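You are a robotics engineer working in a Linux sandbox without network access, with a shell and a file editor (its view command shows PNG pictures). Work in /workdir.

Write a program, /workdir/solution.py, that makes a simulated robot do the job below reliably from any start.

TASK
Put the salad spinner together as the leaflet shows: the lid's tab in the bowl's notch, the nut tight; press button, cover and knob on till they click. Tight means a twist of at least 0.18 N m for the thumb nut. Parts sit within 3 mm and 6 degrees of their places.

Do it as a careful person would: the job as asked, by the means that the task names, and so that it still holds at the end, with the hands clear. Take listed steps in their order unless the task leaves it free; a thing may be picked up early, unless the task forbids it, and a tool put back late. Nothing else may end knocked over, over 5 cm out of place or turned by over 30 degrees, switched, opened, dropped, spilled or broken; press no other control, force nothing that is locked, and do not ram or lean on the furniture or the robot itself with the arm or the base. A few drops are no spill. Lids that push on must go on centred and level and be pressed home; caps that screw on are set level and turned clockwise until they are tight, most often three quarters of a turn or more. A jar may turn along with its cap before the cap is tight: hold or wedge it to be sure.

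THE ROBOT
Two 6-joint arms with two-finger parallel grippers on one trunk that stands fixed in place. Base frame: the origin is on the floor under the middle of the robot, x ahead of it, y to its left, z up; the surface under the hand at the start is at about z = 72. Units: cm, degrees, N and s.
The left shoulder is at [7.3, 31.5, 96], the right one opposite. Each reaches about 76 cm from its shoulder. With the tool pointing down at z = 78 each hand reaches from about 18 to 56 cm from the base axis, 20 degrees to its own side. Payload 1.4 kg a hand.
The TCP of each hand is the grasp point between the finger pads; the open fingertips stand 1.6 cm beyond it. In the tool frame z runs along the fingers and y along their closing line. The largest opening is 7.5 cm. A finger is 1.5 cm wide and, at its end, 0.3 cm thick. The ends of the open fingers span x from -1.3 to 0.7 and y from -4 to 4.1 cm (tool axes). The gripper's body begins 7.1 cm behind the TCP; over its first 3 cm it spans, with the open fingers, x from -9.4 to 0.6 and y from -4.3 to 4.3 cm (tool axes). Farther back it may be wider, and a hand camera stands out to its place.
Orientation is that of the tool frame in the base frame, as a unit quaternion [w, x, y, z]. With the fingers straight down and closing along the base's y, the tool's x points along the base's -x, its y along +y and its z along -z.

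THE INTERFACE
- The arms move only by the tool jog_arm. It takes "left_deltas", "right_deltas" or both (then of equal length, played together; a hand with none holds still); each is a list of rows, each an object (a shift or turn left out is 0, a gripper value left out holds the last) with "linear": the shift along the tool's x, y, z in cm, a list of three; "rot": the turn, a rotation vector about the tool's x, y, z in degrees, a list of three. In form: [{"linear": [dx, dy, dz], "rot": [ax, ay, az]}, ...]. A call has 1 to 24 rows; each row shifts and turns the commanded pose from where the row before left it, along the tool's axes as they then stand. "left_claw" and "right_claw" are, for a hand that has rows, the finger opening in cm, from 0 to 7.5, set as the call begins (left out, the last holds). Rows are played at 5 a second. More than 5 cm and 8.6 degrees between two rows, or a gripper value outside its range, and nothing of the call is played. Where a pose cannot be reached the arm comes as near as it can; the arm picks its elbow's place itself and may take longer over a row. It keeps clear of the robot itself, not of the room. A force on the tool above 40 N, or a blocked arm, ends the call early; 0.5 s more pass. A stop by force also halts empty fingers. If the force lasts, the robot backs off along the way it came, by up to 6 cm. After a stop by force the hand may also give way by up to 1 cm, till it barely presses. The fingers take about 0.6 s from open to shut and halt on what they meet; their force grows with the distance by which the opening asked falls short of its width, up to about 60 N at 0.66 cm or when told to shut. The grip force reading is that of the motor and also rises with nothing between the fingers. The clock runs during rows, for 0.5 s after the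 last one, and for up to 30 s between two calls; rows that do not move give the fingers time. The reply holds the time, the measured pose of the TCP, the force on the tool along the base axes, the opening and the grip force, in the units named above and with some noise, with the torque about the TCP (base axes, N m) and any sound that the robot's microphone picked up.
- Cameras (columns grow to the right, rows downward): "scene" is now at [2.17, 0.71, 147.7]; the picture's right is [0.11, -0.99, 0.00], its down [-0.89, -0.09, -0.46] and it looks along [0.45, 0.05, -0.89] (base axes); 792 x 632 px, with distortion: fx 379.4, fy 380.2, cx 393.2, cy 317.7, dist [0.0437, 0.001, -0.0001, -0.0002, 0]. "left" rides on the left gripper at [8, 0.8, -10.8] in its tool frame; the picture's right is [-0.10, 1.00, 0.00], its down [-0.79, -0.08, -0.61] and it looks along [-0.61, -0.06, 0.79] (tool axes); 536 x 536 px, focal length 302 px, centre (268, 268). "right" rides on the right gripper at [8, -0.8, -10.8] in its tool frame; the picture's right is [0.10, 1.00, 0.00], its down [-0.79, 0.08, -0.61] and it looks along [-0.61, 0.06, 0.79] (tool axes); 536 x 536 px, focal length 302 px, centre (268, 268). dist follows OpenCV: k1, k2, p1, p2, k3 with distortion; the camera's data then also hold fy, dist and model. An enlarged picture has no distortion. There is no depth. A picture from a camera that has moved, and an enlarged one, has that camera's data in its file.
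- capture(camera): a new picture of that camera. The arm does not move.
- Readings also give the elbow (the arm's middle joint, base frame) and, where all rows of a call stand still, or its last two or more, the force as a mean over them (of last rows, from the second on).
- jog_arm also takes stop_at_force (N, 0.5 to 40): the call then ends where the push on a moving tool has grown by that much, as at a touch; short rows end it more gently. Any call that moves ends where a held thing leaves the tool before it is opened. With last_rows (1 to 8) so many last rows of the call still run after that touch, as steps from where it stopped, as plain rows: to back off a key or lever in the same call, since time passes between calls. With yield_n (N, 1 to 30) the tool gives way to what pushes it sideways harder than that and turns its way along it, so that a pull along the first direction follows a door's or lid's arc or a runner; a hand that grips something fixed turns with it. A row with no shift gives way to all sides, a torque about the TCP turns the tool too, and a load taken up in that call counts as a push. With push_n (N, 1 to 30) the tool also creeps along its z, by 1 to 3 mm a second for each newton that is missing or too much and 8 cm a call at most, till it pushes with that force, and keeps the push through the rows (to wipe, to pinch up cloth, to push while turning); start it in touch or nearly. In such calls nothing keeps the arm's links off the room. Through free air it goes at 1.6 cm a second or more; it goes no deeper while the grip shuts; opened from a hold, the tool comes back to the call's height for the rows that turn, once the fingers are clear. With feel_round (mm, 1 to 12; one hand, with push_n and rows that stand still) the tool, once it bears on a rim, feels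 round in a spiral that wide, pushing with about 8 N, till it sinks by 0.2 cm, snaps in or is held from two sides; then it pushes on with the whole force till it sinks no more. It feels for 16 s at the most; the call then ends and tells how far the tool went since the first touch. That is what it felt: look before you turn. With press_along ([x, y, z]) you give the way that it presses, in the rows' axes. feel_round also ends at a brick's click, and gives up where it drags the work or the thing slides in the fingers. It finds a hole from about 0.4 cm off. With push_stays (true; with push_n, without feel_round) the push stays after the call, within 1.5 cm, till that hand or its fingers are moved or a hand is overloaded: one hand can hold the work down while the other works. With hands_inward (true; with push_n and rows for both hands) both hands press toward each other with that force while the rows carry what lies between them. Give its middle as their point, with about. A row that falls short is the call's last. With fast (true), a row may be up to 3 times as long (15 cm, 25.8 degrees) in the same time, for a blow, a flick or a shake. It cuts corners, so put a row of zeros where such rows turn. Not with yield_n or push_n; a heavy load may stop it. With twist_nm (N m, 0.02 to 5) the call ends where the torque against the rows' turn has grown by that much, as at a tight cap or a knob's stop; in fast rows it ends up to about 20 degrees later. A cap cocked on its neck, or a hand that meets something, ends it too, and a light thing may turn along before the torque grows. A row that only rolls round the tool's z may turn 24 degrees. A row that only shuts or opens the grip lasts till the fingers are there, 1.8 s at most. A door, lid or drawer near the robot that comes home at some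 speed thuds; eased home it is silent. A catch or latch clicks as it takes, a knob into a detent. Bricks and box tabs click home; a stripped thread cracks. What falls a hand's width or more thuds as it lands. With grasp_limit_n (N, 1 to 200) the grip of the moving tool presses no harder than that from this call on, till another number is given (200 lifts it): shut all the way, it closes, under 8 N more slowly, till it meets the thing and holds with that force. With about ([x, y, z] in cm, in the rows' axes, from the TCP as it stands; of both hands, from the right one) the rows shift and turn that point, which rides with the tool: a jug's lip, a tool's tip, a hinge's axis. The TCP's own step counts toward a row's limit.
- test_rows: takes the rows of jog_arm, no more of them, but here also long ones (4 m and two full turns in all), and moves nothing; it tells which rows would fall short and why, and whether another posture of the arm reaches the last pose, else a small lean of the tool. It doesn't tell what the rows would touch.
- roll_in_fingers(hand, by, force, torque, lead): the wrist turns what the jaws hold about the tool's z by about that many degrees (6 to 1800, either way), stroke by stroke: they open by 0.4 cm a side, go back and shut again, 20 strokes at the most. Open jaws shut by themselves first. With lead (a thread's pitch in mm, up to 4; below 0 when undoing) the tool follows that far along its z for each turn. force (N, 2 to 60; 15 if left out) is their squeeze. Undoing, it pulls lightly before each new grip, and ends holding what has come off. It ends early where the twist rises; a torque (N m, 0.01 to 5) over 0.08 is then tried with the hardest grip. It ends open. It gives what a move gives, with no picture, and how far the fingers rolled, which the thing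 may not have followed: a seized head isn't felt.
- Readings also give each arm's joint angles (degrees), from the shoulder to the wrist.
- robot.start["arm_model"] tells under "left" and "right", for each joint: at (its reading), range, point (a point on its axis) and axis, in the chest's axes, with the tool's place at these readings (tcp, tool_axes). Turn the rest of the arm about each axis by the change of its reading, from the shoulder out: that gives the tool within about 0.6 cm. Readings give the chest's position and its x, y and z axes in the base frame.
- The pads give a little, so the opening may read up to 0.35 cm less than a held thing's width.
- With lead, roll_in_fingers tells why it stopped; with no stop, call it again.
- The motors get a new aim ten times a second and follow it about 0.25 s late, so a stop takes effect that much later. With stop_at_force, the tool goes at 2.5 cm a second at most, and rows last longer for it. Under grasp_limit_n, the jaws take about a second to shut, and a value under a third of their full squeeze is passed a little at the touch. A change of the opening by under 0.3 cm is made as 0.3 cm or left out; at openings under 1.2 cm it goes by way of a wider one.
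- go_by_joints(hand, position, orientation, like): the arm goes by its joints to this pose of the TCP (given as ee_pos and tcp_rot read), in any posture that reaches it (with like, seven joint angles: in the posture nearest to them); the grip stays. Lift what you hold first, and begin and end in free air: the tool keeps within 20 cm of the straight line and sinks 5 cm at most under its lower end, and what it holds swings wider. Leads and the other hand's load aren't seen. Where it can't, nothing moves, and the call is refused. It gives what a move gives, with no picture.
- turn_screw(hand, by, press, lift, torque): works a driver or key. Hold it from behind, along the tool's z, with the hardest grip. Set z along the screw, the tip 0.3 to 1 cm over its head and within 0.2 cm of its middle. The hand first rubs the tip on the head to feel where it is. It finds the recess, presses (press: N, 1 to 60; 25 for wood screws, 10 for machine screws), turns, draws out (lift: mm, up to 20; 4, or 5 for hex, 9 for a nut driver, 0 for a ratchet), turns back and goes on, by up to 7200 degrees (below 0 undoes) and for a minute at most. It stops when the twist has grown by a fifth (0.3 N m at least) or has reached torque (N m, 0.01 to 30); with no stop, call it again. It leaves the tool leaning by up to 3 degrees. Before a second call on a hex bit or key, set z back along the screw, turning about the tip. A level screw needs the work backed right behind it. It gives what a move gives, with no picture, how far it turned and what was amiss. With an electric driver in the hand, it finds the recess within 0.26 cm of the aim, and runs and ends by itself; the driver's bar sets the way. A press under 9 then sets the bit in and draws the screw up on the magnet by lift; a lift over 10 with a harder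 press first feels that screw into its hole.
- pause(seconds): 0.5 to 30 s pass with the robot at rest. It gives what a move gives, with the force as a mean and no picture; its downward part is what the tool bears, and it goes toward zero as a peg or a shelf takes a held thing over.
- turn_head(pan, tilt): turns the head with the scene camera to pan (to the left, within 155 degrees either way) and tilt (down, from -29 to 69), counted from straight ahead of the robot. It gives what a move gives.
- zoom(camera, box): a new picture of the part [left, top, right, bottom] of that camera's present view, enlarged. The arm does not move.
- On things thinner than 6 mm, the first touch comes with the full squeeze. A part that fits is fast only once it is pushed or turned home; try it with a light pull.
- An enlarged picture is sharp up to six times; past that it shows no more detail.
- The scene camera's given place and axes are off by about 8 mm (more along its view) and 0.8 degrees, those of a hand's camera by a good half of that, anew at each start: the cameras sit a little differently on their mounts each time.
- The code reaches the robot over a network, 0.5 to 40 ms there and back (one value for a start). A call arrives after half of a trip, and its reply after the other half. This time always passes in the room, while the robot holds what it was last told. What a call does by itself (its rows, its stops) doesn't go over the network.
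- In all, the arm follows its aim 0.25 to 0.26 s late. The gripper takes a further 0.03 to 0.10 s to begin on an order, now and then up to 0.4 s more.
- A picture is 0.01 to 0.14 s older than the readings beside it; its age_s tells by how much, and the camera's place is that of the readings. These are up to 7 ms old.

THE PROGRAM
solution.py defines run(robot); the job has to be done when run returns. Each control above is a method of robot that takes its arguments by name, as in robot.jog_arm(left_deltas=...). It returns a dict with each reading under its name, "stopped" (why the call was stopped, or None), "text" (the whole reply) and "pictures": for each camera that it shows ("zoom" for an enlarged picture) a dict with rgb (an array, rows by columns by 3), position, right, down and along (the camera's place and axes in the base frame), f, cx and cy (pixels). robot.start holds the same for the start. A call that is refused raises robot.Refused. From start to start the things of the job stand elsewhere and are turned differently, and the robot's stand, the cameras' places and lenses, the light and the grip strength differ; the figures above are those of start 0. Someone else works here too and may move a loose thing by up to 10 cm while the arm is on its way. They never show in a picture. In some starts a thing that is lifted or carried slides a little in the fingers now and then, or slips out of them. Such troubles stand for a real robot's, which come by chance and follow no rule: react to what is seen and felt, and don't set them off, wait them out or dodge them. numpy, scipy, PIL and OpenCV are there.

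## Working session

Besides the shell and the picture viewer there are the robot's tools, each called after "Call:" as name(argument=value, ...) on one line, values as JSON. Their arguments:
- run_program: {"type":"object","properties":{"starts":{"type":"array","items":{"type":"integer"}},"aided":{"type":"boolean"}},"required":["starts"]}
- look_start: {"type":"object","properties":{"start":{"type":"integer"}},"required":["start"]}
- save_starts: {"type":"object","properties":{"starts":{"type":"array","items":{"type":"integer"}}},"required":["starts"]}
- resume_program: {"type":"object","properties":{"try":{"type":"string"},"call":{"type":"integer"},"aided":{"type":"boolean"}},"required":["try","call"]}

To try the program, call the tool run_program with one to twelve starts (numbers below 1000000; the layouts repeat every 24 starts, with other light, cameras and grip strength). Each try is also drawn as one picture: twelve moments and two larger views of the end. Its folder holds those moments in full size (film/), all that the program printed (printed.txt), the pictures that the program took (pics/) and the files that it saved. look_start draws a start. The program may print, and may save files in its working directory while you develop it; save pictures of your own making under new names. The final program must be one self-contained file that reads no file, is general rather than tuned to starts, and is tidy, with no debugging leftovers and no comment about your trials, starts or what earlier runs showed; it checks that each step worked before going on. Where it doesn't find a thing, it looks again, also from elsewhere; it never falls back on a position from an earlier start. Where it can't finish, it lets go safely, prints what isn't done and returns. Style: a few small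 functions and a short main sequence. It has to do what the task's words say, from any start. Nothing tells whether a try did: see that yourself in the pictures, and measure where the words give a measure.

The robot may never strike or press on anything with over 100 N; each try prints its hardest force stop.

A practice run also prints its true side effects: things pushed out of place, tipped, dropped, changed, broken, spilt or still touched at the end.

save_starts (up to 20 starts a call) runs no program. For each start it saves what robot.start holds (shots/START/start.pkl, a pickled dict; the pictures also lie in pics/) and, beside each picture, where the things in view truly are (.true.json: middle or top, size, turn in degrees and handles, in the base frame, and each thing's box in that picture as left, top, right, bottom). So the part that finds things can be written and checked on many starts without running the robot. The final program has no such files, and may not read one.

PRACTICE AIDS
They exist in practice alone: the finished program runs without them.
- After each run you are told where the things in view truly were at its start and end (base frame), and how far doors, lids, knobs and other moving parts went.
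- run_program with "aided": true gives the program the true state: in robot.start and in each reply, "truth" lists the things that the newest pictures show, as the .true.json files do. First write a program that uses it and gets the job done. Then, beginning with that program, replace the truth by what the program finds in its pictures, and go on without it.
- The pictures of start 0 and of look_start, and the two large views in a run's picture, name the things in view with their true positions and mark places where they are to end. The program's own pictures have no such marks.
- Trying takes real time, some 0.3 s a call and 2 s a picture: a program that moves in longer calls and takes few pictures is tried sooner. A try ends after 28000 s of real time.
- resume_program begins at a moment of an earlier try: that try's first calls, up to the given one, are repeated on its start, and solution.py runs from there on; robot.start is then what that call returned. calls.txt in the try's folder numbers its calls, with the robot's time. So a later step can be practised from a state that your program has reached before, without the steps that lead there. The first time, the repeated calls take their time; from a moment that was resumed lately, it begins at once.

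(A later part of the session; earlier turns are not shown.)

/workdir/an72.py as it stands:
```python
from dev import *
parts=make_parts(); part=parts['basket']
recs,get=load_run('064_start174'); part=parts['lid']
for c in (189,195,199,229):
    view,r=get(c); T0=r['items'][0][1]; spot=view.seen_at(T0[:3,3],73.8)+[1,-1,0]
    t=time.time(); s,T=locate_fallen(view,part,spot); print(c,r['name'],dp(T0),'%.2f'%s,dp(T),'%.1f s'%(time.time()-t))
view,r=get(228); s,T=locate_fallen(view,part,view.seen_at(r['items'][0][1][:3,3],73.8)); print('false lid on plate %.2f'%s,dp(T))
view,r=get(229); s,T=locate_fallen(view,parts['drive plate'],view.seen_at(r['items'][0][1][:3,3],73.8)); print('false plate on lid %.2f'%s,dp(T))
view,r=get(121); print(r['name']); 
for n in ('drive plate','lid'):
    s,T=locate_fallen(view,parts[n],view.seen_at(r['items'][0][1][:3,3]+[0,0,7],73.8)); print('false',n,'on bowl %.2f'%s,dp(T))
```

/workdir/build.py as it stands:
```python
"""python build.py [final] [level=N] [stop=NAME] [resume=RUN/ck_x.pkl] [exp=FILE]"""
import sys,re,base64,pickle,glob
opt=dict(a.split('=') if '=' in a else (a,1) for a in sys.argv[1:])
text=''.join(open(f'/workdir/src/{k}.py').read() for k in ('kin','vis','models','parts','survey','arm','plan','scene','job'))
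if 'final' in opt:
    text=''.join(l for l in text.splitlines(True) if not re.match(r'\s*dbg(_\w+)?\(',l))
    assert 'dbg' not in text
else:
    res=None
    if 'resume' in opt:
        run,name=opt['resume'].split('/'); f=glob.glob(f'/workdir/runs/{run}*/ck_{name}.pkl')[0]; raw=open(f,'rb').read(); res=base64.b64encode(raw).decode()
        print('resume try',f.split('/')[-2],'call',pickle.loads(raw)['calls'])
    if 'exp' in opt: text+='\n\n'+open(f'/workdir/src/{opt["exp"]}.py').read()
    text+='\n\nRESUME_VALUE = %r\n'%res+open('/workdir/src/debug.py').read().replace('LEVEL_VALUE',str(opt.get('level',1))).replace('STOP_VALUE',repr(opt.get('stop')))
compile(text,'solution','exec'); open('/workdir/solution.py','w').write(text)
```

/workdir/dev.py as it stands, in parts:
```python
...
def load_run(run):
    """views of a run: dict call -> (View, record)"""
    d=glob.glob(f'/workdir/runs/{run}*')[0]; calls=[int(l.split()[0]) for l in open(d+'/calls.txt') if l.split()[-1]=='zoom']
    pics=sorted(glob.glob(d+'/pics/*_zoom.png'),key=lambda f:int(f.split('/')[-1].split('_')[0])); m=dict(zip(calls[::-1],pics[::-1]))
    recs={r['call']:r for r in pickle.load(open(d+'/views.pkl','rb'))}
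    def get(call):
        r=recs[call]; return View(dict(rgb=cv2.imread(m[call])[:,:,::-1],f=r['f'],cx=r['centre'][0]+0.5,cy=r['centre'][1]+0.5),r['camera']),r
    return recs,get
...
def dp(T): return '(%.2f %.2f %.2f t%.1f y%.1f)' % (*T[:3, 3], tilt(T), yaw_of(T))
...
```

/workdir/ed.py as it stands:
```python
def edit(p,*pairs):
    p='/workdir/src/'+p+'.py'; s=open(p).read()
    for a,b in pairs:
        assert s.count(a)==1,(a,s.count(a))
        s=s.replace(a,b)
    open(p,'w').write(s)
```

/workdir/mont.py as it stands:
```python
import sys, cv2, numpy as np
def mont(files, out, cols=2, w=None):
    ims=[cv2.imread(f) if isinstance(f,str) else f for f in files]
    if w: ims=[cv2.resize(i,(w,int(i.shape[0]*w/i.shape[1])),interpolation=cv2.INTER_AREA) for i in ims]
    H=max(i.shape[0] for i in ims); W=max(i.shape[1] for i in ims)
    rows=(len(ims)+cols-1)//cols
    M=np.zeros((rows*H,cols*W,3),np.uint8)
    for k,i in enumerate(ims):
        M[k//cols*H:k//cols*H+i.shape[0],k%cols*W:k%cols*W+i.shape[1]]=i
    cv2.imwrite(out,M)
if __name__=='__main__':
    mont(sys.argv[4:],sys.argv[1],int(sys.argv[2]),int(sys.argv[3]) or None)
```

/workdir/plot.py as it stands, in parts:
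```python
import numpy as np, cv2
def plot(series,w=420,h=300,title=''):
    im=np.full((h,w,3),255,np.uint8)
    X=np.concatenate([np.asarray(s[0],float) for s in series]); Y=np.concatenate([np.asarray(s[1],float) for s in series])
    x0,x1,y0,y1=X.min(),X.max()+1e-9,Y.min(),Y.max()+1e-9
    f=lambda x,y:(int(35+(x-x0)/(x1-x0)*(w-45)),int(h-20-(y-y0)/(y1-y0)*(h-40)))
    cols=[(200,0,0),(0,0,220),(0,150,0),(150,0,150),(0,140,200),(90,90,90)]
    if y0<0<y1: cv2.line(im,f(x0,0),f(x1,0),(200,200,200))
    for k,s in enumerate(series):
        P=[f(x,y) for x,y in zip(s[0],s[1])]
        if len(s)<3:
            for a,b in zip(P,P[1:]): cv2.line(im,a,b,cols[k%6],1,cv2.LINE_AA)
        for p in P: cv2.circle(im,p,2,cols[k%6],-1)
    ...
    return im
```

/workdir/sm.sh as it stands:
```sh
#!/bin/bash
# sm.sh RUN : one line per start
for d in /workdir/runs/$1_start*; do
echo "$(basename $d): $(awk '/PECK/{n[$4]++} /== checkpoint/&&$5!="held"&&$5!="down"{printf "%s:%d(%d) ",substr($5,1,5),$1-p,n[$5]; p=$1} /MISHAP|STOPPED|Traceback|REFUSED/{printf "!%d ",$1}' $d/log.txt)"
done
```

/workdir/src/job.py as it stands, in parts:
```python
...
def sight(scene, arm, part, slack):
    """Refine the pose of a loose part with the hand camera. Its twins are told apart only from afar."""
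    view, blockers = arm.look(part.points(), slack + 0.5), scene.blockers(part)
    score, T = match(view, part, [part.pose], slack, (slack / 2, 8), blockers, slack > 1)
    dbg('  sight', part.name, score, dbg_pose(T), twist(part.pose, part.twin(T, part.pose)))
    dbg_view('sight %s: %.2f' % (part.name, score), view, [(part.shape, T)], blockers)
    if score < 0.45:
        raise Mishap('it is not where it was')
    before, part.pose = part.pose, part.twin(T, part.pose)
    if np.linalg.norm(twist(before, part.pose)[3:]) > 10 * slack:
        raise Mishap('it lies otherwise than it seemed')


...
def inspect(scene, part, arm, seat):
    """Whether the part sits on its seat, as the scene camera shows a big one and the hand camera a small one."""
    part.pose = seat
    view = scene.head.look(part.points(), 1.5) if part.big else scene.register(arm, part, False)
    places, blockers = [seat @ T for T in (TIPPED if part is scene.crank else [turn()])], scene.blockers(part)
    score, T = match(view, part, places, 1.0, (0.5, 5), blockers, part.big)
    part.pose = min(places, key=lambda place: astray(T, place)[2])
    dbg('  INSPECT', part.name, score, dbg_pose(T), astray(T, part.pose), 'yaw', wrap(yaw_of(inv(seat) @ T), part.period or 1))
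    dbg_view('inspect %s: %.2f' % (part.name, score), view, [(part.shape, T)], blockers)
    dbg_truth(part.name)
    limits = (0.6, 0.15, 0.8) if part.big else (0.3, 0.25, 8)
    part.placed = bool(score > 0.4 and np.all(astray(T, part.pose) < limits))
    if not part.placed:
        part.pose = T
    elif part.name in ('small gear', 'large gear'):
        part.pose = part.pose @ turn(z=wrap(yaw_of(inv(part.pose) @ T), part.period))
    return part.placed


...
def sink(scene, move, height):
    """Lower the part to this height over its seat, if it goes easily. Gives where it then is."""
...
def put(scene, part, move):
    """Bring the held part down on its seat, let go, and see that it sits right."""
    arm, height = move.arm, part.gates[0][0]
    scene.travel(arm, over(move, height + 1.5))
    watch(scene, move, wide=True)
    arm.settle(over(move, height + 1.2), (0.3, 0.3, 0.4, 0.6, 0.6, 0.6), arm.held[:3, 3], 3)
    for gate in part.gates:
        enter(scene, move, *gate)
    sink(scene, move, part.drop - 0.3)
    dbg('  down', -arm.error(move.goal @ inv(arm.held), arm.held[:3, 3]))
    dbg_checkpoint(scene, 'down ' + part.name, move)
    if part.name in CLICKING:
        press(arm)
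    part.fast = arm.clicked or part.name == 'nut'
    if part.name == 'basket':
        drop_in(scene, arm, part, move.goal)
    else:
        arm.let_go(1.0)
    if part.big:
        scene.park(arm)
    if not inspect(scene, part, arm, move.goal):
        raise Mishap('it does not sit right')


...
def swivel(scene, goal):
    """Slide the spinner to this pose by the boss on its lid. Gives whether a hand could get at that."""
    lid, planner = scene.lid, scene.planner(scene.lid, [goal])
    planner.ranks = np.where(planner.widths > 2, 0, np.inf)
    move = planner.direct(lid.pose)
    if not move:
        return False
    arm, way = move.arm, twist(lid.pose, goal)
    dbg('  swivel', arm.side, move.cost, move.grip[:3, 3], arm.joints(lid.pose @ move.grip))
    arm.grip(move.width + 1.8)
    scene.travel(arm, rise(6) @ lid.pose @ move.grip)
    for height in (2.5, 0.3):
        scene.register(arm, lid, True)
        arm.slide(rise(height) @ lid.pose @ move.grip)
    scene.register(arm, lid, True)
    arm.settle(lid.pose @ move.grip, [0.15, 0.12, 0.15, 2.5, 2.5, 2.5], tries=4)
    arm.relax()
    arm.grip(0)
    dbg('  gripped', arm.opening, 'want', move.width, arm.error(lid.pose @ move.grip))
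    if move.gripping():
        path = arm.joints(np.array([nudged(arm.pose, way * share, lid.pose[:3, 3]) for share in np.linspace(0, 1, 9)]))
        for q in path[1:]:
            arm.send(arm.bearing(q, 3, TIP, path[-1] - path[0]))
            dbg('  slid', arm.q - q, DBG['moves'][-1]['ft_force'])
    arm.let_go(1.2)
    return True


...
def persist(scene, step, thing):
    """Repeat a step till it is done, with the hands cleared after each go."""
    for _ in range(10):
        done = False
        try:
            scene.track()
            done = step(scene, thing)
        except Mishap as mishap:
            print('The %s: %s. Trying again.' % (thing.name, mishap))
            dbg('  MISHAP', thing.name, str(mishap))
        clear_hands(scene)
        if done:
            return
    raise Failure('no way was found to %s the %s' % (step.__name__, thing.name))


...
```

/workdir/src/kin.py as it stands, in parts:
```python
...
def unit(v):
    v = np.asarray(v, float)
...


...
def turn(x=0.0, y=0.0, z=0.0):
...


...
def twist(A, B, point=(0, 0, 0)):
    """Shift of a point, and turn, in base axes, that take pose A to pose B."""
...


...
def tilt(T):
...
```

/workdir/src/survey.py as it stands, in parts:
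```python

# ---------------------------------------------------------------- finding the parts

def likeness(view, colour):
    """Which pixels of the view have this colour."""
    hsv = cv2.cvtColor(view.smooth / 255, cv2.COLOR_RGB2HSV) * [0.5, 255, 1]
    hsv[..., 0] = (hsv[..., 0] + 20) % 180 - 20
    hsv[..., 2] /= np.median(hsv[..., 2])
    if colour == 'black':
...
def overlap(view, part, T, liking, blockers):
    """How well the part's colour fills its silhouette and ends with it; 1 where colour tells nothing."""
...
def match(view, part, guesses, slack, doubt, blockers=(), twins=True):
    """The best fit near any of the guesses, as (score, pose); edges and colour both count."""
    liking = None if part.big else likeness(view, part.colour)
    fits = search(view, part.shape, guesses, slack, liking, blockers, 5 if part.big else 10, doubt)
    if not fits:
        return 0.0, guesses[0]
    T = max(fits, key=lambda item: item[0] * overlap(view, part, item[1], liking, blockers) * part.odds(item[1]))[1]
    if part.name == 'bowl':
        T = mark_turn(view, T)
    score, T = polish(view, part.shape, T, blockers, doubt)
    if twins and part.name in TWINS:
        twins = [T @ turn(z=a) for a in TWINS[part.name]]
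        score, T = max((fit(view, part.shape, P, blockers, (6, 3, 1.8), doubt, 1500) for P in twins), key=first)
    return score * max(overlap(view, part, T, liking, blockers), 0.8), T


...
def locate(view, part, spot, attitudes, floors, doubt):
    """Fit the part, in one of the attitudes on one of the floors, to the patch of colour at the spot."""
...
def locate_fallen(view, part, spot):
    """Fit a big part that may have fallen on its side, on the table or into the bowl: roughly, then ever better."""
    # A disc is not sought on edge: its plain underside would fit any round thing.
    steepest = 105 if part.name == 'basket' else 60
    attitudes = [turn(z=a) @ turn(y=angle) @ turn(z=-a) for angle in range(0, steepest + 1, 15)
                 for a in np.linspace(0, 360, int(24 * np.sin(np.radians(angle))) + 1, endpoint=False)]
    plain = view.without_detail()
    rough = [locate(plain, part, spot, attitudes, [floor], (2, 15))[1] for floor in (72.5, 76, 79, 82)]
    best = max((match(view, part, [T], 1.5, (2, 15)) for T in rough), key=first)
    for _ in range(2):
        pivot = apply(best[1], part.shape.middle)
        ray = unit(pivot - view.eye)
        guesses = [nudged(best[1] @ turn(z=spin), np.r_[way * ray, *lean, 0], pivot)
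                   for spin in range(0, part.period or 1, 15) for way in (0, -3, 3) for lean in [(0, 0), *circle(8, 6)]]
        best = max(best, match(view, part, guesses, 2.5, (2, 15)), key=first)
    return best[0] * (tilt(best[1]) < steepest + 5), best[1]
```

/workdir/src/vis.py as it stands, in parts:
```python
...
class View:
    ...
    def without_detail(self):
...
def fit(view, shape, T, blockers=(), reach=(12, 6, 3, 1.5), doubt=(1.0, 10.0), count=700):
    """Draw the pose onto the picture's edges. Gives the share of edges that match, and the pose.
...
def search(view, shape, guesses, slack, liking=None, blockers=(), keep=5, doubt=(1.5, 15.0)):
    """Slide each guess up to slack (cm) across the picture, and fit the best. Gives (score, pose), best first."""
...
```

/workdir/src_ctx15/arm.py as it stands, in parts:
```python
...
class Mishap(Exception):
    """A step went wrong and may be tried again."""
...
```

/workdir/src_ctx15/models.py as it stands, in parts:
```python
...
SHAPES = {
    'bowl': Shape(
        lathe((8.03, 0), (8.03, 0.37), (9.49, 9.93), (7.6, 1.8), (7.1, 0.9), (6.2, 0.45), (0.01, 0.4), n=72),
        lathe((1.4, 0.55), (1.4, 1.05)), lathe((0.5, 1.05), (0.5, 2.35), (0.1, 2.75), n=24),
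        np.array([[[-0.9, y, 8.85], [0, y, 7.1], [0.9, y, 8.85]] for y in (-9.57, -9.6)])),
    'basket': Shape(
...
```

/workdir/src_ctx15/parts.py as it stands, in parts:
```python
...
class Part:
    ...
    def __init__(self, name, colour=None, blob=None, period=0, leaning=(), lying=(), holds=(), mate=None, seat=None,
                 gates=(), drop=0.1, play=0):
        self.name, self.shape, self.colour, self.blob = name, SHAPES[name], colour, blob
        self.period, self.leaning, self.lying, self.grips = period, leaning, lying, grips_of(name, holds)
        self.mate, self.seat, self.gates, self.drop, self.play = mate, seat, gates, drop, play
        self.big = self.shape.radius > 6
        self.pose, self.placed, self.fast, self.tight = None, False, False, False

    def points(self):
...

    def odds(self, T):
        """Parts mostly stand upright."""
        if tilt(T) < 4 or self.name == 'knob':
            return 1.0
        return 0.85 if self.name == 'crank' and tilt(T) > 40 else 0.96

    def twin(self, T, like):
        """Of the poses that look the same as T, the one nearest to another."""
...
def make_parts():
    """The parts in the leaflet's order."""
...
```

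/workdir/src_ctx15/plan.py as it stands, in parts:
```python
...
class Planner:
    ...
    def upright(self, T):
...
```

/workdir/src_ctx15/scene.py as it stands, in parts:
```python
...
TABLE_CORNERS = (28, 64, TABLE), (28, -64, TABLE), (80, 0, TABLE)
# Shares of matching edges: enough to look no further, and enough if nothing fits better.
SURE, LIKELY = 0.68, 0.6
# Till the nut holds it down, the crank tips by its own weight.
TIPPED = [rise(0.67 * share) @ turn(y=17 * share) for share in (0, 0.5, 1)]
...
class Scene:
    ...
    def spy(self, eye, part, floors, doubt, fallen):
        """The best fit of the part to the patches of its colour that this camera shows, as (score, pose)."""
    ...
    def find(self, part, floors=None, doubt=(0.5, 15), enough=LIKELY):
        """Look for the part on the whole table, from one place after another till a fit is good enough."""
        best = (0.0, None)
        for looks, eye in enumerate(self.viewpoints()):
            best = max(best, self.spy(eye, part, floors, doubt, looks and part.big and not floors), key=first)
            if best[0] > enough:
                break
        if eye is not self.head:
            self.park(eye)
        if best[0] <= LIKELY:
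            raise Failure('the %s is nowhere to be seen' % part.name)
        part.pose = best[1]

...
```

```bash
cd /workdir && ./sm.sh 072 | cut -c1-220; grep -n "crank" runs/072_start199/log.txt | grep "plan\|MISHAP\|INSPECT\|refind\|find crank\|gripped" | cut -c1-200 | head -40
```

```text
072_start196: surve:65(0) baske:55(2) drive:54(2) lid:66(3) !296 bush:121(4) small:47(1) large:64(2) butto:49(1) cover:87(4) crank:47(2) nut:46(1) tight:286(0) knob:91(1) 
072_start197: surve:65(0) baske:56(2) drive:49(2) !176 lid:64(2) bush:91(2) small:54(1) large:67(2) butto:51(1) cover:100(6) crank:88(2) nut:49(1) tight:301(0) knob:87(1) 
072_start198: surve:65(0) baske:51(2) drive:50(2) lid:50(2) bush:57(2) small:46(1) large:61(2) butto:47(1) cover:133(6) crank:60(2) nut:43(1) tight:287(0) knob:91(1) 
072_start199: surve:64(0) baske:50(2) drive:48(2) lid:50(2) bush:56(2) small:48(1) large:82(3) butto:51(1) cover:104(5) !789 !861 !1112 !1393 !1570 crank:1027(39) nut:85(1) tight:359(0) knob:92(1) 
072_start200: surve:64(0) baske:52(2) drive:56(2) lid:56(2) bush:57(2) small:46(1) large:93(2) butto:47(1) cover:122(4) crank:53(2) nut:57(2) tight:275(0) knob:87(1) 
072_start201: surve:70(0) baske:52(2) !136 !144 !152 !160 !168 !176 !184 !192 !200 !216 !218 
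072_start202: surve:64(0) baske:52(2) drive:55(2) lid:50(2) bush:93(2) small:45(1) !365 large:60(2) butto:90(1) cover:126(4) crank:92(2) nut:52(1) tight:275(0) knob:88(1) 
072_start203: surve:67(0) baske:49(2) drive:56(2) !179 lid:64(2) bush:53(2) small:42(1) large:61(2) butto:48(1) cover:160(4) !603 !606 !609 !612 !615 !618 !621 !624 !627 !630 !630 
072_start204: surve:64(0) baske:53(2) drive:58(2) lid:56(2) bush:67(3) small:132(1) large:55(2) butto:50(1) cover:124(4) !708 crank:107(2) nut:64(3) tight:301(0) knob:93(1) 
072_start205: surve:66(0) baske:61(2) drive:52(2) lid:53(2) bush:57(2) small:44(1) large:60(2) butto:48(1) cover:119(5) crank:95(2) nut:87(1) tight:297(0) knob:94(1) 
072_start206: surve:64(0) baske:55(3) drive:50(2) lid:49(2) bush:58(2) small:48(1) large:61(2) butto:47(1) cover:87(4) crank:53(2) nut:49(1) tight:288(0) knob:90(1) 
072_start207: surve:64(0) !74 baske:68(2) drive:57(2) lid:54(2) bush:95(2) small:45(1) large:90(2) butto:92(1) !657 cover:102(5) crank:89(2) nut:46(1) tight:320(0) knob:92(1) 
7:  18    9   find crank [ 39.3 -38.1  73.2] 0.90 (37.27 -35.70 73.02 t0.3 y-50.2)
353: 555  609   refind crank 0.90 (37.36 -35.80 72.83 t0.2 y-50.2)
355: 555  609   plan crank right home cost 1.02 q [-17.75  32.62  29.14 -79.26  12.31  39.47] [ 11.8   42.64 -22.88 -40.24  -9.86 -26.91] grip [ 5.42 -0.29  2.62]
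528: 789  787   INSPECT crank 0.23 (55.37 -16.12 86.38 t0.7 y-89.6) [1.16 0.6  0.6 ] yaw 0.55
529: 789  787   MISHAP crank it does not sit right
531: 793  794   refind crank 0.25 (53.94 -15.71 85.72 t3.6 y-86.0)
532: 795  794   find crank [ 70.8 -78.   73.2] 0.35 (64.20 -79.98 71.76 t19.9 y-1.7)
533: 796  794   find crank [65.1 34.5 73.2] 0.35 (65.71 31.08 74.05 t19.7 y-133.5)
534: 798  794   find crank [ 70.5 -78.   73.2] 0.39 (64.92 -82.11 69.92 t19.4 y-2.2)
535: 799  794   find crank [65.1 34.5 73.2] 0.31 (66.58 31.59 73.16 t17.2 y-131.8)
536: 803  806   find crank [64.2 22.8 73.2] 0.29 (63.52 22.12 77.73 t162.9 y-76.3)
537: 804  806   find crank [63.6 34.5 73.2] 0.55 (60.67 35.97 69.92 t79.2 y12.7)
538: 805  806   find crank [46.2 42.3 73.2] 0.62 (45.38 45.86 75.89 t95.0 y7.1)
539: 809  814   find crank [51.6 42.6 73.2] 0.63 (50.48 36.77 80.32 t93.1 y104.9)
540: 810  814   find crank [63.9 24.3 73.2] 0.65 (60.12 21.89 82.96 t94.3 y81.5)
541: 811  814   find crank [64.2 34.2 73.2] 0.65 (63.49 36.84 81.39 t92.2 y-85.0)
542: 812  814   find crank [57.3  8.7 73.2] 0.62 (60.05 8.98 75.30 t72.9 y130.2)
543: 813  814   find crank [66.6 -9.6 73.2] 0.43 (68.92 -10.47 76.35 t162.0 y143.3)
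544: 817  825   find crank [ 70.5 -74.1  73.2] 0.42 (63.64 -76.87 71.70 t160.6 y-83.6)
545: 818  825   find crank [25.8 11.4 73.2] 0.64 (22.51 7.85 73.47 t82.1 y89.5)
546: 819  825   find crank [54.9  1.5 73.2] 0.57 (57.26 5.14 70.43 t93.3 y154.1)
547: 820  825   find crank [63.  -0.3 73.2] 0.63 (62.49 2.48 77.12 t91.6 y62.6)
548: 821  825   find crank [ 63.  -57.9  73.2] 0.53 (60.25 -51.12 71.26 t89.1 y-62.4)
549: 827  840   find crank [ 53.7 -54.9  73.2] 0.60 (55.38 -52.72 68.80 t85.7 y-108.9)
550: 828  840   find crank [ 46.2 -78.   73.2] 0.39 (46.41 -75.42 78.68 t160.8 y-178.6)
551: 829  840   find crank [ 60.6 -58.5  73.2] 0.57 (59.93 -55.23 76.29 t92.7 y-115.3)
552: 833  848   find crank [ 53.1 -27.   73.2] 0.58 (54.84 -24.42 74.17 t93.6 y7.1)
553: 834  848   find crank [46.2  7.2 73.2] 0.31 (38.82 5.97 72.21 t11.5 y-3.3)
554: 835  848   find crank [ 40.5 -25.8  73.2] 0.56 (39.78 -23.54 71.76 t78.3 y-0.5)
555: 839  856   find crank [40.5 50.1 73.2] 0.52 (37.45 51.07 73.43 t152.6 y7.2)
556: 840  856   find crank [63.9  9.3 73.2] 0.44 (55.20 7.19 77.72 t92.8 y-48.7)
557: 841  856   find crank [ 68.1 -24.   73.2] 0.81 (54.46 -15.90 86.15 t15.6 y-107.2)
559: 843  865   plan crank right home cost 0.34 q [  4.94  44.89 -17.77 -50.24  11.18 -13.4 ] [ 10.58  42.28 -22.09 -42.56   0.75   3.22] grip [ 5.58 -0.29  2.62]
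565: 861  889   MISHAP crank the fingers missed it
567: 869  898   refind crank 0.87 (54.32 -15.52 86.60 t16.5 y-106.2)
569: 869  898   plan crank right home cost 0.96 q [  8.61  28.12  14.02 -82.35  -3.53 -31.01] [ 12.91  25.54  11.12 -78.49  -8.76 -11.09] grip [ 5.5  -0.77  2.73]
760:1112 1087   MISHAP crank it has slipped
763:1132 1118   refind crank 0.89 (29.30 25.84 72.38 t0.6 y-4.7)
765:1132 1118   plan crank right home cost 1.92 q [ 64.09  67.19 -31.1  -78.19  -6.08  -8.5 ] [ 17.57  31.4    0.5  -64.68 -28.5  -40.01] grip [ 5.11 -0.67  2.73]
974:1393 1316   INSPECT crank 0.53 (54.18 -16.68 86.01 t14.4 y-92.8) [1.22 0.13 2.72] yaw -4.09
```

```bash
cd /workdir && grep "PECK large\|INSPECT large\|INSPECT small\|INSPECT cover\|PECK crank\|MISHAP\|INSPECT crank\| down \|plan crank\|  crank " runs/072_start199/log.txt | awk '$1>290' | cut -c1-150 | head -75
```

```text
 308  349   down [ 0.17 -0.04  0.   -0.89  0.47  0.85]
 308  349 == checkpoint down small gear real 534 cpu 80
 313  353   INSPECT small gear 0.74 (54.18 -12.31 83.21 t0.4 y-29.0) [0.02 0.02 0.46] yaw 0.06
 363  418   PECK large gear 4.63 to [ 0.04 -0.05  4.54  3.31 -3.54 -0.33]
 372  424   PECK large gear 4.63 to [-0.17  0.02  3.85  3.54 -2.3   0.01]
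 386  433   PECK large gear 1.10 to [-0.03  0.05  0.33  3.37 -0.16  0.48]
 391  437   down [-0.04  0.05  0.08  3.39 -0.11  0.57]
 391  437 == checkpoint down large gear real 663 cpu 96
 396  441   INSPECT large gear 0.67 (54.17 -15.86 83.22 t0.3 y-0.2) [0.11 0.04 0.24] yaw -1.69
 437  492   down [ 0.08 -0.01  0.09 -1.11  0.17 -0.11]
 437  492 == checkpoint down button real 716 cpu 105
 537  591   down [ 0.05  0.01  0.11  0.26 -0.29  0.09]
 537  591 == checkpoint down cover real 832 cpu 125
 550  601   INSPECT cover 0.92 (54.29 -14.32 82.33 t0.3 y-88.7) [0.01 0.01 0.34] yaw -0.07
 555  609   plan crank right home cost 1.02 q [-17.75  32.62  29.14 -79.26  12.31  39.47] [ 11.8   42.64 -22.88 -40.24  -9.86 -26.91] grip [ 5.42 -0.2
 584  647   PECK crank 2.05 to [-0.09 -0.05  1.19 -0.06 -0.72  0.07]
 598  657   PECK crank 0.90 to [ 0.07  0.    0.87  0.59 -0.93  0.34]
 620  672   PECK crank 0.90 to [ 0.05  0.02  0.88  1.2  -0.71  0.97]
 638  684   PECK crank 0.90 to [ 0.1   0.12  0.93  0.73 -1.45  6.4 ]
 656  696   PECK crank 0.90 to [ 0.07 -0.02  0.84  2.03  0.13 -5.81]
 674  708   PECK crank 0.90 to [-0.15 -0.01  0.91 -0.09 -1.68 12.59]
 698  725   PECK crank 0.90 to [  0.11   0.02   0.97   1.28  -0.68 -11.76]
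 714  737   PECK crank 0.90 to [ 0.11  0.11  0.92  0.03 -1.83  0.34]
 738  753   PECK crank 0.90 to [ 0.05  0.02  0.86 -0.23 -1.3  -0.49]
 766  771   PECK crank 0.90 to [ 0.02  0.03  0.93  0.16 -1.42 18.51]
 779  779   PECK crank 0.90 to [ -0.01  -0.08   0.08   0.37  -0.96 -18.79]
 784  782   down [  0.04  -0.07   0.09   0.4   -0.99 -18.96]
 784  782 == checkpoint down crank real 1090 cpu 157
 789  787   INSPECT crank 0.23 (55.37 -16.12 86.38 t0.7 y-89.6) [1.16 0.6  0.6 ] yaw 0.55
 789  787   MISHAP crank it does not sit right
 843  865   plan crank right home cost 0.34 q [  4.94  44.89 -17.77 -50.24  11.18 -13.4 ] [ 10.58  42.28 -22.09 -42.56   0.75   3.22] grip [ 5.58 -0.2
 861  889   MISHAP crank the fingers missed it
 869  898   plan crank right home cost 0.96 q [  8.61  28.12  14.02 -82.35  -3.53 -31.01] [ 12.91  25.54  11.12 -78.49  -8.76 -11.09] grip [ 5.5  -0.7
 901  937   PECK crank 2.05 to [-0.35  0.12  1.2   0.04 -0.68  0.13]
 917  948   PECK crank 0.90 to [-0.15  0.05  0.92 -0.55 -1.77  5.74]
 933  960   PECK crank 0.90 to [-0.27  0.03  0.93  1.51 -2.29  7.17]
 961  980   PECK crank 0.90 to [-0.21  0.02  0.95  0.69 -0.85 11.75]
 980  995   PECK crank 0.90 to [ 0.02 -0.01  0.77  1.7  -1.44 -6.26]
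1000 1009   PECK crank 0.90 to [ 0.13  0.06  0.87 -1.59 -0.66 12.65]
1025 1026   PECK crank 0.90 to [  0.09  -0.01   0.75   0.34  -0.56 -11.73]
1047 1042   PECK crank 0.90 to [ 0.15  0.02  0.79 -1.37 -0.93  0.78]
1063 1052   PECK crank 0.90 to [ 0.13 -0.04  0.77 -1.32 -1.02 -0.07]
1081 1065   PECK crank 0.90 to [-0.23  0.09  0.9  -1.77 -0.76 19.01]
1112 1087   MISHAP crank it has slipped
1132 1118   plan crank right home cost 1.92 q [ 64.09  67.19 -31.1  -78.19  -6.08  -8.5 ] [ 17.57  31.4    0.5  -64.68 -28.5  -40.01] grip [ 5.11 -0.6
1166 1164   PECK crank 2.05 to [-0.07  0.03  1.27 -1.27 -0.61 -0.05]
1184 1176   PECK crank 0.90 to [ 0.08 -0.08  0.83 -0.08  0.23 -0.33]
1198 1186   PECK crank 0.90 to [ 0.2  -0.03  0.82  0.38  0.61  0.07]
1216 1198   PECK crank 0.90 to [ 0.3  -0.14  0.9  -0.17 -0.06  5.33]
1238 1213   PECK crank 0.90 to [-0.1   0.04  0.84  2.43 -1.42 -2.07]
1256 1226   PECK crank 0.90 to [ 0.23 -0.01  0.91  0.21  0.1  13.79]
1280 1242   PECK crank 0.90 to [-0.05  0.08  0.82  0.89 -0.51 -6.72]
1310 1262   PECK crank 0.90 to [ 0.11 -0.07  0.81 -0.25 -0.53 -0.43]
1326 1273   PECK crank 0.90 to [ 0.21 -0.15  0.79  0.24 -0.53  0.34]
1358 1293   PECK crank 0.90 to [ 0.35 -0.08  0.9   0.08 -0.45 17.6 ]
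1383 1308   PECK crank 0.90 to [ -0.11  -0.     0.05  -0.42  -0.28 -16.76]
1388 1312   down [  0.06   0.01   0.06  -0.37  -0.77 -16.63]
1388 1312 == checkpoint down crank real 1729 cpu 283
1393 1316   INSPECT crank 0.53 (54.18 -16.68 86.01 t14.4 y-92.8) [1.22 0.13 2.72] yaw -4.09
1393 1316   MISHAP crank it does not sit right
1401 1333   INSPECT crank 0.23 (54.55 -15.51 85.83 t14.3 y-95.1) [0.2  0.63 4.48] yaw -6.33
1403 1341   plan crank right home cost 1.02 q [  5.76  37.14  -8.08 -56.29  13.03  -2.62] [ 10.65  43.17 -23.62 -41.89   1.01   3.94] grip [ 5.58 -0.2
1440 1380   PECK crank 2.05 to [ 0.01  0.02  1.22 -0.02 -0.72 -0.17]
1454 1390   PECK crank 0.90 to [ 0.03 -0.02  0.84  0.47 -0.52  0.45]
1467 1399   PECK crank 0.90 to [-0.02  0.07  0.91  0.93 -0.66  1.06]
1489 1414   PECK crank 0.90 to [ 0.04  0.03  0.88  0.64 -0.85  6.33]
1511 1428   PECK crank 0.90 to [ 0.02  0.02  0.8   1.52  0.21 -5.42]
1537 1444   PECK crank 0.90 to [ 0.05  0.13  0.94  0.65 -1.98 13.1 ]
1560 1458   PECK crank 0.90 to [  0.01   0.04   0.08   0.66   0.25 -12.26]
1565 1462   down [  0.05   0.05   0.08   0.73   0.15 -12.22]
1565 1462 == checkpoint down crank real 1880 cpu 311
1570 1466   INSPECT crank 0.20 (54.47 -15.54 86.03 t16.7 y-89.6) [0.26 0.42 2.29] yaw -0.83
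1570 1466   MISHAP crank it does not sit right
1578 1482   INSPECT crank 0.81 (54.78 -15.55 86.43 t13.2 y-104.8) [0.1  0.01 4.02] yaw -16.45
1581 1491   crank 0.89 (54.95 -15.47 86.24 t13.5 y-104.1) [ 0.1   0.45 13.33]
```

```bash
cd /workdir && for d in runs/06[0134]_* runs/07[02]_*; do awk -v d=$d '/PECK crank 0.90/{n++; l=$0} /PECK small gear/{m++} END{if(n>1||m>1) print d, "crank",n, "small",m, l}' $d/log.txt; done | cut -c1-150; grep "large gear" runs/072_start199/log.txt | grep "find\|sight" | cut -c1-120; grep -n "large gear\|def gear\|'crank'" src/models.py
```

```text
runs/060_start138 crank 2 small 1  839  889   PECK crank 0.90 to [-0.01  0.01  0.23 -0.34 -0.41  0.58]
runs/060_start141 crank 5 small 1  797  811   PECK crank 0.90 to [-0.18 -0.02  0.07 -1.21 -0.46 11.27]
runs/063_start164 crank 2 small 1  678  770   PECK crank 0.90 to [-0.03 -0.02  0.08  1.18  0.22 -0.49]
runs/064_start182 crank 3 small 1  686  715   PECK crank 0.90 to [ 0.02  0.1   0.12  2.51 -3.71  9.36]
runs/072_start199 crank 35 small 1 1560 1458   PECK crank 0.90 to [  0.01   0.04   0.08   0.66   0.25 -12.26]
  20    9   find large gear [42.3 22.8 73.5] 0.81 (42.10 22.74 73.35 t0.2 y0.7)
 318  362   refind large gear 0.79 (42.39 22.91 72.79 t0.3 y0.7)
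 323  376   sight large gear 0.74 (41.65 22.95 73.28 t0.8 y1.1) [-0.94 -0.07  0.87  0.93  0.02  0.36]
 327  381   sight large gear 0.79 (41.49 23.11 73.55 t1.1 y1.1) [-0.16  0.16  0.27  0.26 -0.15 -0.01]
 331  385   sight large gear 0.79 (41.51 22.74 72.85 t0.8 y1.1) [ 0.02 -0.37 -0.71 -0.49  0.4   0.03]
66:    'large gear': Shape(
74:    'crank': Shape(
```

```bash
cd /workdir && cat > an77.py <<'E'
from dev import *
from multiprocessing import Pool
parts=make_parts(); part=parts['large gear']
def one(d):
    run=d.split('/')[-1]
    try: recs,get=load_run(run)
    except Exception: return run,None
    out=[]; gear=None
    for c,r in sorted(recs.items()):
        if r['name'].startswith('inspect large gear'):
            view,r=get(c); T=r['items'][0][1]; bl=[(SHAPES[n],P) for n,P in r['blockers'] if n]
            sc=[fit(view,part.shape,T@turn(z=a),bl,(6,3,1.8),(0.5,5),1500)[0] for a in range(0,90,15)]
            out=[np.round(np.array(sc)-sc[0],3)]; gear=T
    return run,out
if __name__=='__main__':
    ds=sorted(glob.glob('runs/06[134]_*')+glob.glob('runs/07[02]_*'))
    with Pool(6) as p:
        res=p.map(one,ds)
    np.set_printoptions(precision=3)
    m=[]
    for run,out in res:
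        if out:
            m.append(out[0][1:].max())
            if out[0][1:].max()>-0.02: print(run,out)
    print(len(m),np.percentile(m,[0,25,50,75,100]))
E
nproc; OMP_NUM_THREADS=1 timeout 550 python an77.py
```

```text
2
064_start175 [array([ 0.   , -0.009, -0.034, -0.044, -0.042, -0.035])]
064_start182 [array([ 0.   ,  0.037, -0.012, -0.022, -0.024, -0.009])]
072_start199 [array([ 0.   , -0.004,  0.004, -0.   ,  0.044,  0.006])]
57 [-0.077 -0.057 -0.049 -0.038  0.044]
```

```bash
cd /workdir && for d in runs/05[248]_* runs/06[01234]_* runs/07[02]_*; do grep "Trying again" $d/printed.txt | sed 's/ Trying again.//' | cut -c1-60 | sort | uniq -c | awk -v d=$(basename $d) '$1>1{print d, $0}'; done; echo; cat runs/06[01234]_*/printed.txt runs/07[02]_*/printed.txt | grep "Trying again" | sed 's/^The [a-z ]*: //; s/row [0-9]*//; s/left\|right arm/X/g' | cut -c1-70 | sort | uniq -c | sort -rn
```

```text
058_start107       2 The drive plate: it lies otherwise than it seemed.
058_start108       2 The small gear: the fingers missed it.
058_start116       2 The bush: it does not sit right.
058_start116       2 The button: the left arm stopped (left hand): the arm was bl
058_start116       2 The cover: it lies otherwise than it seemed.
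058_start116      10 The nut: the lid is out of sight.
058_start68      10 The nut: the lid is out of sight.
060_start132       3 The small gear: the fingers missed it.
062_start156       8 The small gear: the fingers missed it.
063_start156       4 The crank: it is not where it was.
063_start156       3 The crank: the fingers missed it.
072_start199       3 The crank: it does not sit right.
072_start201      10 The drive plate: it is not where it was.
072_start203      10 The crank: it is out of reach.

     36 it is not where it was. Trying again.
     16 the fingers missed it. Trying again.
     13 it does not sit right. Trying again.
     10 it is out of reach. Trying again.
      4 the X stopped (right hand): the held thing X the tool; the commanded p
      4 the X arm stopped in  (X hand): the held thing X the tool; the command
      3 the X stopped in  (right hand): the held thing X the tool; the command
      3 the X stopped (right hand): the arm was blocked; the commanded pose is
      3 the X arm stopped (X hand): the held thing X the tool; the commanded p
      2 the hand cannot hold it over its place. Trying again.
      1 the X stopped (right hand): the force on the tool passed its limit at 
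      1 the X cannot reach there. Trying again.
      1 it has slipped. Trying again.
```

```bash
cd /workdir && python - <<'E'
from ed import edit
edit('survey',
('''# ---------------------------------------------------------------- finding the parts

''','''# ---------------------------------------------------------------- finding the parts

# Shares of matching edges: enough to look no further, and enough if nothing fits better.
SURE, LIKELY = 0.68, 0.6


'''),
('''    fits = search(view, part.shape, guesses, slack, liking, blockers, 5 if part.big else 10, doubt)
    if not fits:
''','''    groups = filter(None, ([T for T in guesses if (tilt(T) < 40) == upright] for upright in (True, False)))
    fits = sum((search(view, part.shape, G, slack, liking, blockers, 5 if part.big else 10, doubt) for G in groups), [])
    if not fits:
'''),
('''    return score * max(overlap(view, part, T, liking, blockers), 0.8), T
''','''    score *= max(overlap(view, part, T, liking, blockers), 0.8)
    return min(score, LIKELY + 0.01) if part.refuted(T) else score, T
'''),
('''    # A disc is not sought on edge: its plain underside would fit any round thing.
    steepest = 105 if part.name == 'basket' else 60
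    attitudes = [turn(z=a) @ turn(y=angle) @ turn(z=-a) for angle in range(0, steepest + 1, 15)
                 for a in np.linspace(0, 360, int(24 * np.sin(np.radians(angle))) + 1, endpoint=False)]
    plain = view.without_detail()
''','''    def telling(T):
        """A disc on edge would fit any line, and its plain underside any round thing."""
        return part.name == 'basket' or T[:3, 2] @ unit(view.eye - spot) > 0.45

    attitudes = [turn(z=a) @ turn(y=angle) @ turn(z=-a) for angle in range(0, 106, 15)
                 for a in np.linspace(0, 360, int(24 * np.sin(np.radians(angle))) + 1, endpoint=False)]
    attitudes, plain = list(filter(telling, attitudes)), view.without_detail()
'''),
('(tilt(best[1]) < steepest + 5)','telling(best[1])'))
edit('scene',
('''# Shares of matching edges: enough to look no further, and enough if nothing fits better.
SURE, LIKELY = 0.68, 0.6
''',''),
('''            best = max(best, self.spy(eye, part, floors, doubt, looks and part.big and not floors), key=first)
''','''            fallen = looks and part.big and not floors and best[0] <= LIKELY
            best = max(best, self.spy(eye, part, floors, doubt, fallen), key=first)
'''),
('''        if not move:
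            raise Mishap('it is out of reach')
''','''        if not move:
            part.letdowns.append(part.pose)
            raise Mishap('it is out of reach')
'''))
edit('parts',
('''        self.pose, self.placed, self.fast, self.tight = None, False, False, False
''','''        self.pose, self.letdowns, self.placed, self.fast, self.tight = None, [], False, False, False
'''),
('''    def odds(self, T):
        """Parts mostly stand upright."""
        if tilt''','''    def refuted(self, T):
        """Whether a pose like this has twice come to nothing."""
        return sum(np.linalg.norm((P - T)[:3, 3]) < 3 and P[:3, 2] @ T[:3, 2] > 0.8 for P in self.letdowns) > 1

    def odds(self, T):
        """Parts mostly stand upright."""
        if self.refuted(T):
            return 0.6
        if tilt'''))
edit('job',
('''    if score < 0.45:
        raise Mishap('it is not where it was')
''','''    if score < 0.45:
        part.letdowns.append(part.pose)
        raise Mishap('it is not where it was')
'''),
('''    score, T = match(view, part, places, 1.0, (0.5, 5), blockers, part.big)
''','''    score, T = match(view, part, places, 1.0, (0.5, 5), blockers)
'''),
('''    sink(scene, move, part.drop - 0.3)
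''','''    spin = sink(scene, move, part.drop - 0.3)[5]
'''),
('''    if not inspect(scene, part, arm, move.goal):
''','''    if not inspect(scene, part, arm, move.goal @ turn(z=spin * (part is scene.crank))):
'''))
E
cat > an78.py <<'E'
from dev import *
parts=make_parts(); part=parts['crank']
recs,get=load_run('072_start203')
for c in (19,602):
    view,r=get(c); t=time.time(); s,T=locate(view,part,np.array([37.8,-32.7,73.2]),part.attitudes(),(72.4,),(0.5,15)); print(c,'%.2f'%s,dp(T),'%.1f s'%(time.time()-t))
recs,get=load_run('072_start201'); view,r=get(132); s,T=locate_fallen(view,parts['drive plate'],np.array([43.2,-60.6,73.7])); print('edge %.2f'%s,dp(T))
recs,get=load_run('070_start184'); view,r=get(102); s,T=locate_fallen(view,parts['basket'],np.array([60.3,-1.5,76])); print('basket %.2f'%s,dp(T))
E
timeout 300 python an78.py; timeout 250 python an72.py; cat an47.py | head -40
```

```text
19 0.87 (36.26 -35.08 73.03 t0.5 y69.3) 1.8 s
602 0.88 (36.28 -35.10 72.98 t0.5 y69.2) 1.3 s
edge 0.00 (58.14 -78.00 60.42 t118.8 y43.9)
basket 0.80 (56.50 -2.23 79.68 t63.1 y-6.3)
189 watch lid: 0.66 (54.68 -1.33 87.02 t12.4 y-99.9) 0.53 (55.80 -1.58 85.46 t14.4 y-102.0) 12.6 s
195 watch lid: 0.76 (54.76 -1.32 82.98 t4.2 y-89.8) 0.65 (54.75 -1.32 82.98 t4.2 y-89.8) 11.0 s
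199 watch lid: 0.78 (52.27 0.85 85.20 t2.4 y-93.3) 0.69 (52.26 0.85 85.22 t2.5 y-93.3) 13.1 s
229 refind lid: 0.88 (57.75 20.87 73.84 t0.1 y-88.7) 0.86 (57.72 20.86 73.89 t0.0 y-88.8) 14.7 s
false lid on plate 0.33 (54.79 -1.12 75.43 t54.4 y-7.7)
false plate on lid 0.32 (50.65 18.16 83.39 t0.1 y-66.2)
track basket: 0.80
false drive plate on bowl 0.39 (57.88 -1.43 76.46 t0.0 y34.9)
false lid on bowl 0.43 (58.45 -1.47 71.23 t27.3 y80.0)
from dev import *
from multiprocessing import Pool
S=surveys()
def one(k):
    L=S[k]; parts=make_parts(); wide=View(L['table']); known=[]; line=''; C0=wide.camera; corr=np.eye(4); res={}
    for n in ('basket','drive plate','lid','bowl','cover','crank','large gear','small gear','button','knob','bush','nut'):
        p=parts[n]; B=blobs(wide,p,known)
        if NAMES[n] not in L['zooms']: line+=f' {n}:nozoom'; continue
        z=L['zooms'][NAMES[n]]; v=View(z,corr@camera_pose(z)); t=L['truth'][NAMES[n]]; c=apply(corr,t['centre'])
        d=[np.linalg.norm((b-c)[:2]) for b in B]
        if not len(B) or min(d)>7: line+=f' {n}:NOBLOB'; continue
        i=int(np.argmin(d)); s,T=locate(v,p,B[i],*(((72,),(0.15,0.3)) if n=='bowl' else ((71.5,73,74.5),(2,10)) if p.big else ((72.4,),(0.5,15)))); p.pose=T; known.append(p)
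        et=tilt(T)-t.get('tilt',0); ey=wrap(np.degrees(np.arctan2(T[1,0],T[0,0]))-t.get('yaw',-90),p.period) if p.period else 0
        if n=='bowl': ey=np.degrees(np.arctan2(T[1,0],T[0,0]))+90
        res[n]=s
        if s<0.72 or abs(et)>6 or abs(ey)>6 or i>1: line+=f' | {n} s{s:.2f} i{i} et{et:.0f}/{t.get("tilt",0)} ey{ey:.0f}'
        if n in ('bush','nut') : # the other black part, and wrong shapes
            o='nut' if n=='bush' else 'bush'; res['x'+n]=-locate(v,parts[o],B[i],(72.4,),(0.5,15))[0]
        if n=='lid':
            up=unit(np.median([q.pose[:3,2] for q in known],axis=0)); R=rot(np.degrees(np.cross(up,UP))); corr=pose(wide.eye,R)@pose(-wide.eye)
            corr=pose([0,0,BOARD-np.median([(corr@q.pose)[2,3]-f for q,f in zip(known,(0,1.02,1.12))])])@corr
            for q in known: q.pose=corr@q.pose
            wide=View(L['table'],corr@C0)
    return k,line,res
if __name__=='__main__':
    R={}
    with Pool(2) as pool:
        for k,line,res in pool.map(one,sorted(S)):
            if line: print(k,line)
            for n,s in res.items(): R.setdefault(n,[]).append(s)
    print({n:round(min(r),2) for n,r in R.items()})
```

```bash
cd /workdir && cat > an79.py <<'E'
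from dev import *
import re
from multiprocessing import Pool
parts=make_parts()
def one(d):
    run=d.split('/')[-1]; out=[]
    try: recs,get=load_run(run)
    except Exception: return run,[],0
    best={}
    for l in open(d+'/log.txt'):
        if 'checkpoint survey' in l: break
        m=re.match(r'\s*(\d+)\s+\d+\s+find (.*?) \[(.*?)\] (\d\.\d+)',l)
        if m and not parts[m[2]].big: best[m[2]]=max(best.get(m[2],(0,)),(float(m[4]),int(m[1]),m[3]))
    for n,(s0,c,spot) in best.items():
        view,r=get(c); p=parts[n]; T0=r['items'][0][1]
        s,T=locate(view,p,np.array(spot.split(),float),p.attitudes(),(72.4,),(0.5,15))
        e=np.linalg.norm(twist(T0,p.twin(T,T0))[3:])
        if e>12 or s<s0-0.04: out.append(f'{n} {c} old {s0} {dp(T0)} new {s:.2f} {dp(T)}')
    return run,out,len(best)
if __name__=='__main__':
    ds=sorted(glob.glob('runs/06[134]_*')+glob.glob('runs/07[02]_*')); N=0
    with Pool(2) as p:
        for run,out,n in p.imap(one,ds):
            N+=n
            for o in out: print(run,o,flush=True)
    print(N)
E
OMP_NUM_THREADS=1 OPENBLAS_NUM_THREADS=1 timeout 575 python an79.py
```

```text
072_start203 crank 19 old 0.91 (36.12 -34.94 74.23 t178.9 y-122.3) new 0.87 (36.26 -35.08 73.03 t0.5 y69.3)
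480
```

```bash
cd /workdir && python build.py final && python lint.py; python build.py
```

```text
unused loft at
unused lathe n
unused oblong arcs
unused edge_offsets line
unused edge_maps clarity
unused edge_maps angle
unused search doubt
unused search reach
unused __init__ self
unused attitudes step
unused attitudes rolls
unused shun ranks
unused make_parts z
unused genexpr upright
unused locate_fallen plain
unused locate_fallen ray
unused within inward
unused jacobian point
unused note_lag learnt
unused arc centre
unused hand_points shares
unused hand_points rings
unused holding poses
unused squeeze self
unused others part
unused blockers hides
unused drop_in score
unused swivel way
foreign attrs ['DOUBT', 'JERK', 'STIFFNESS', 'SUBSETS']
1963 lines
```

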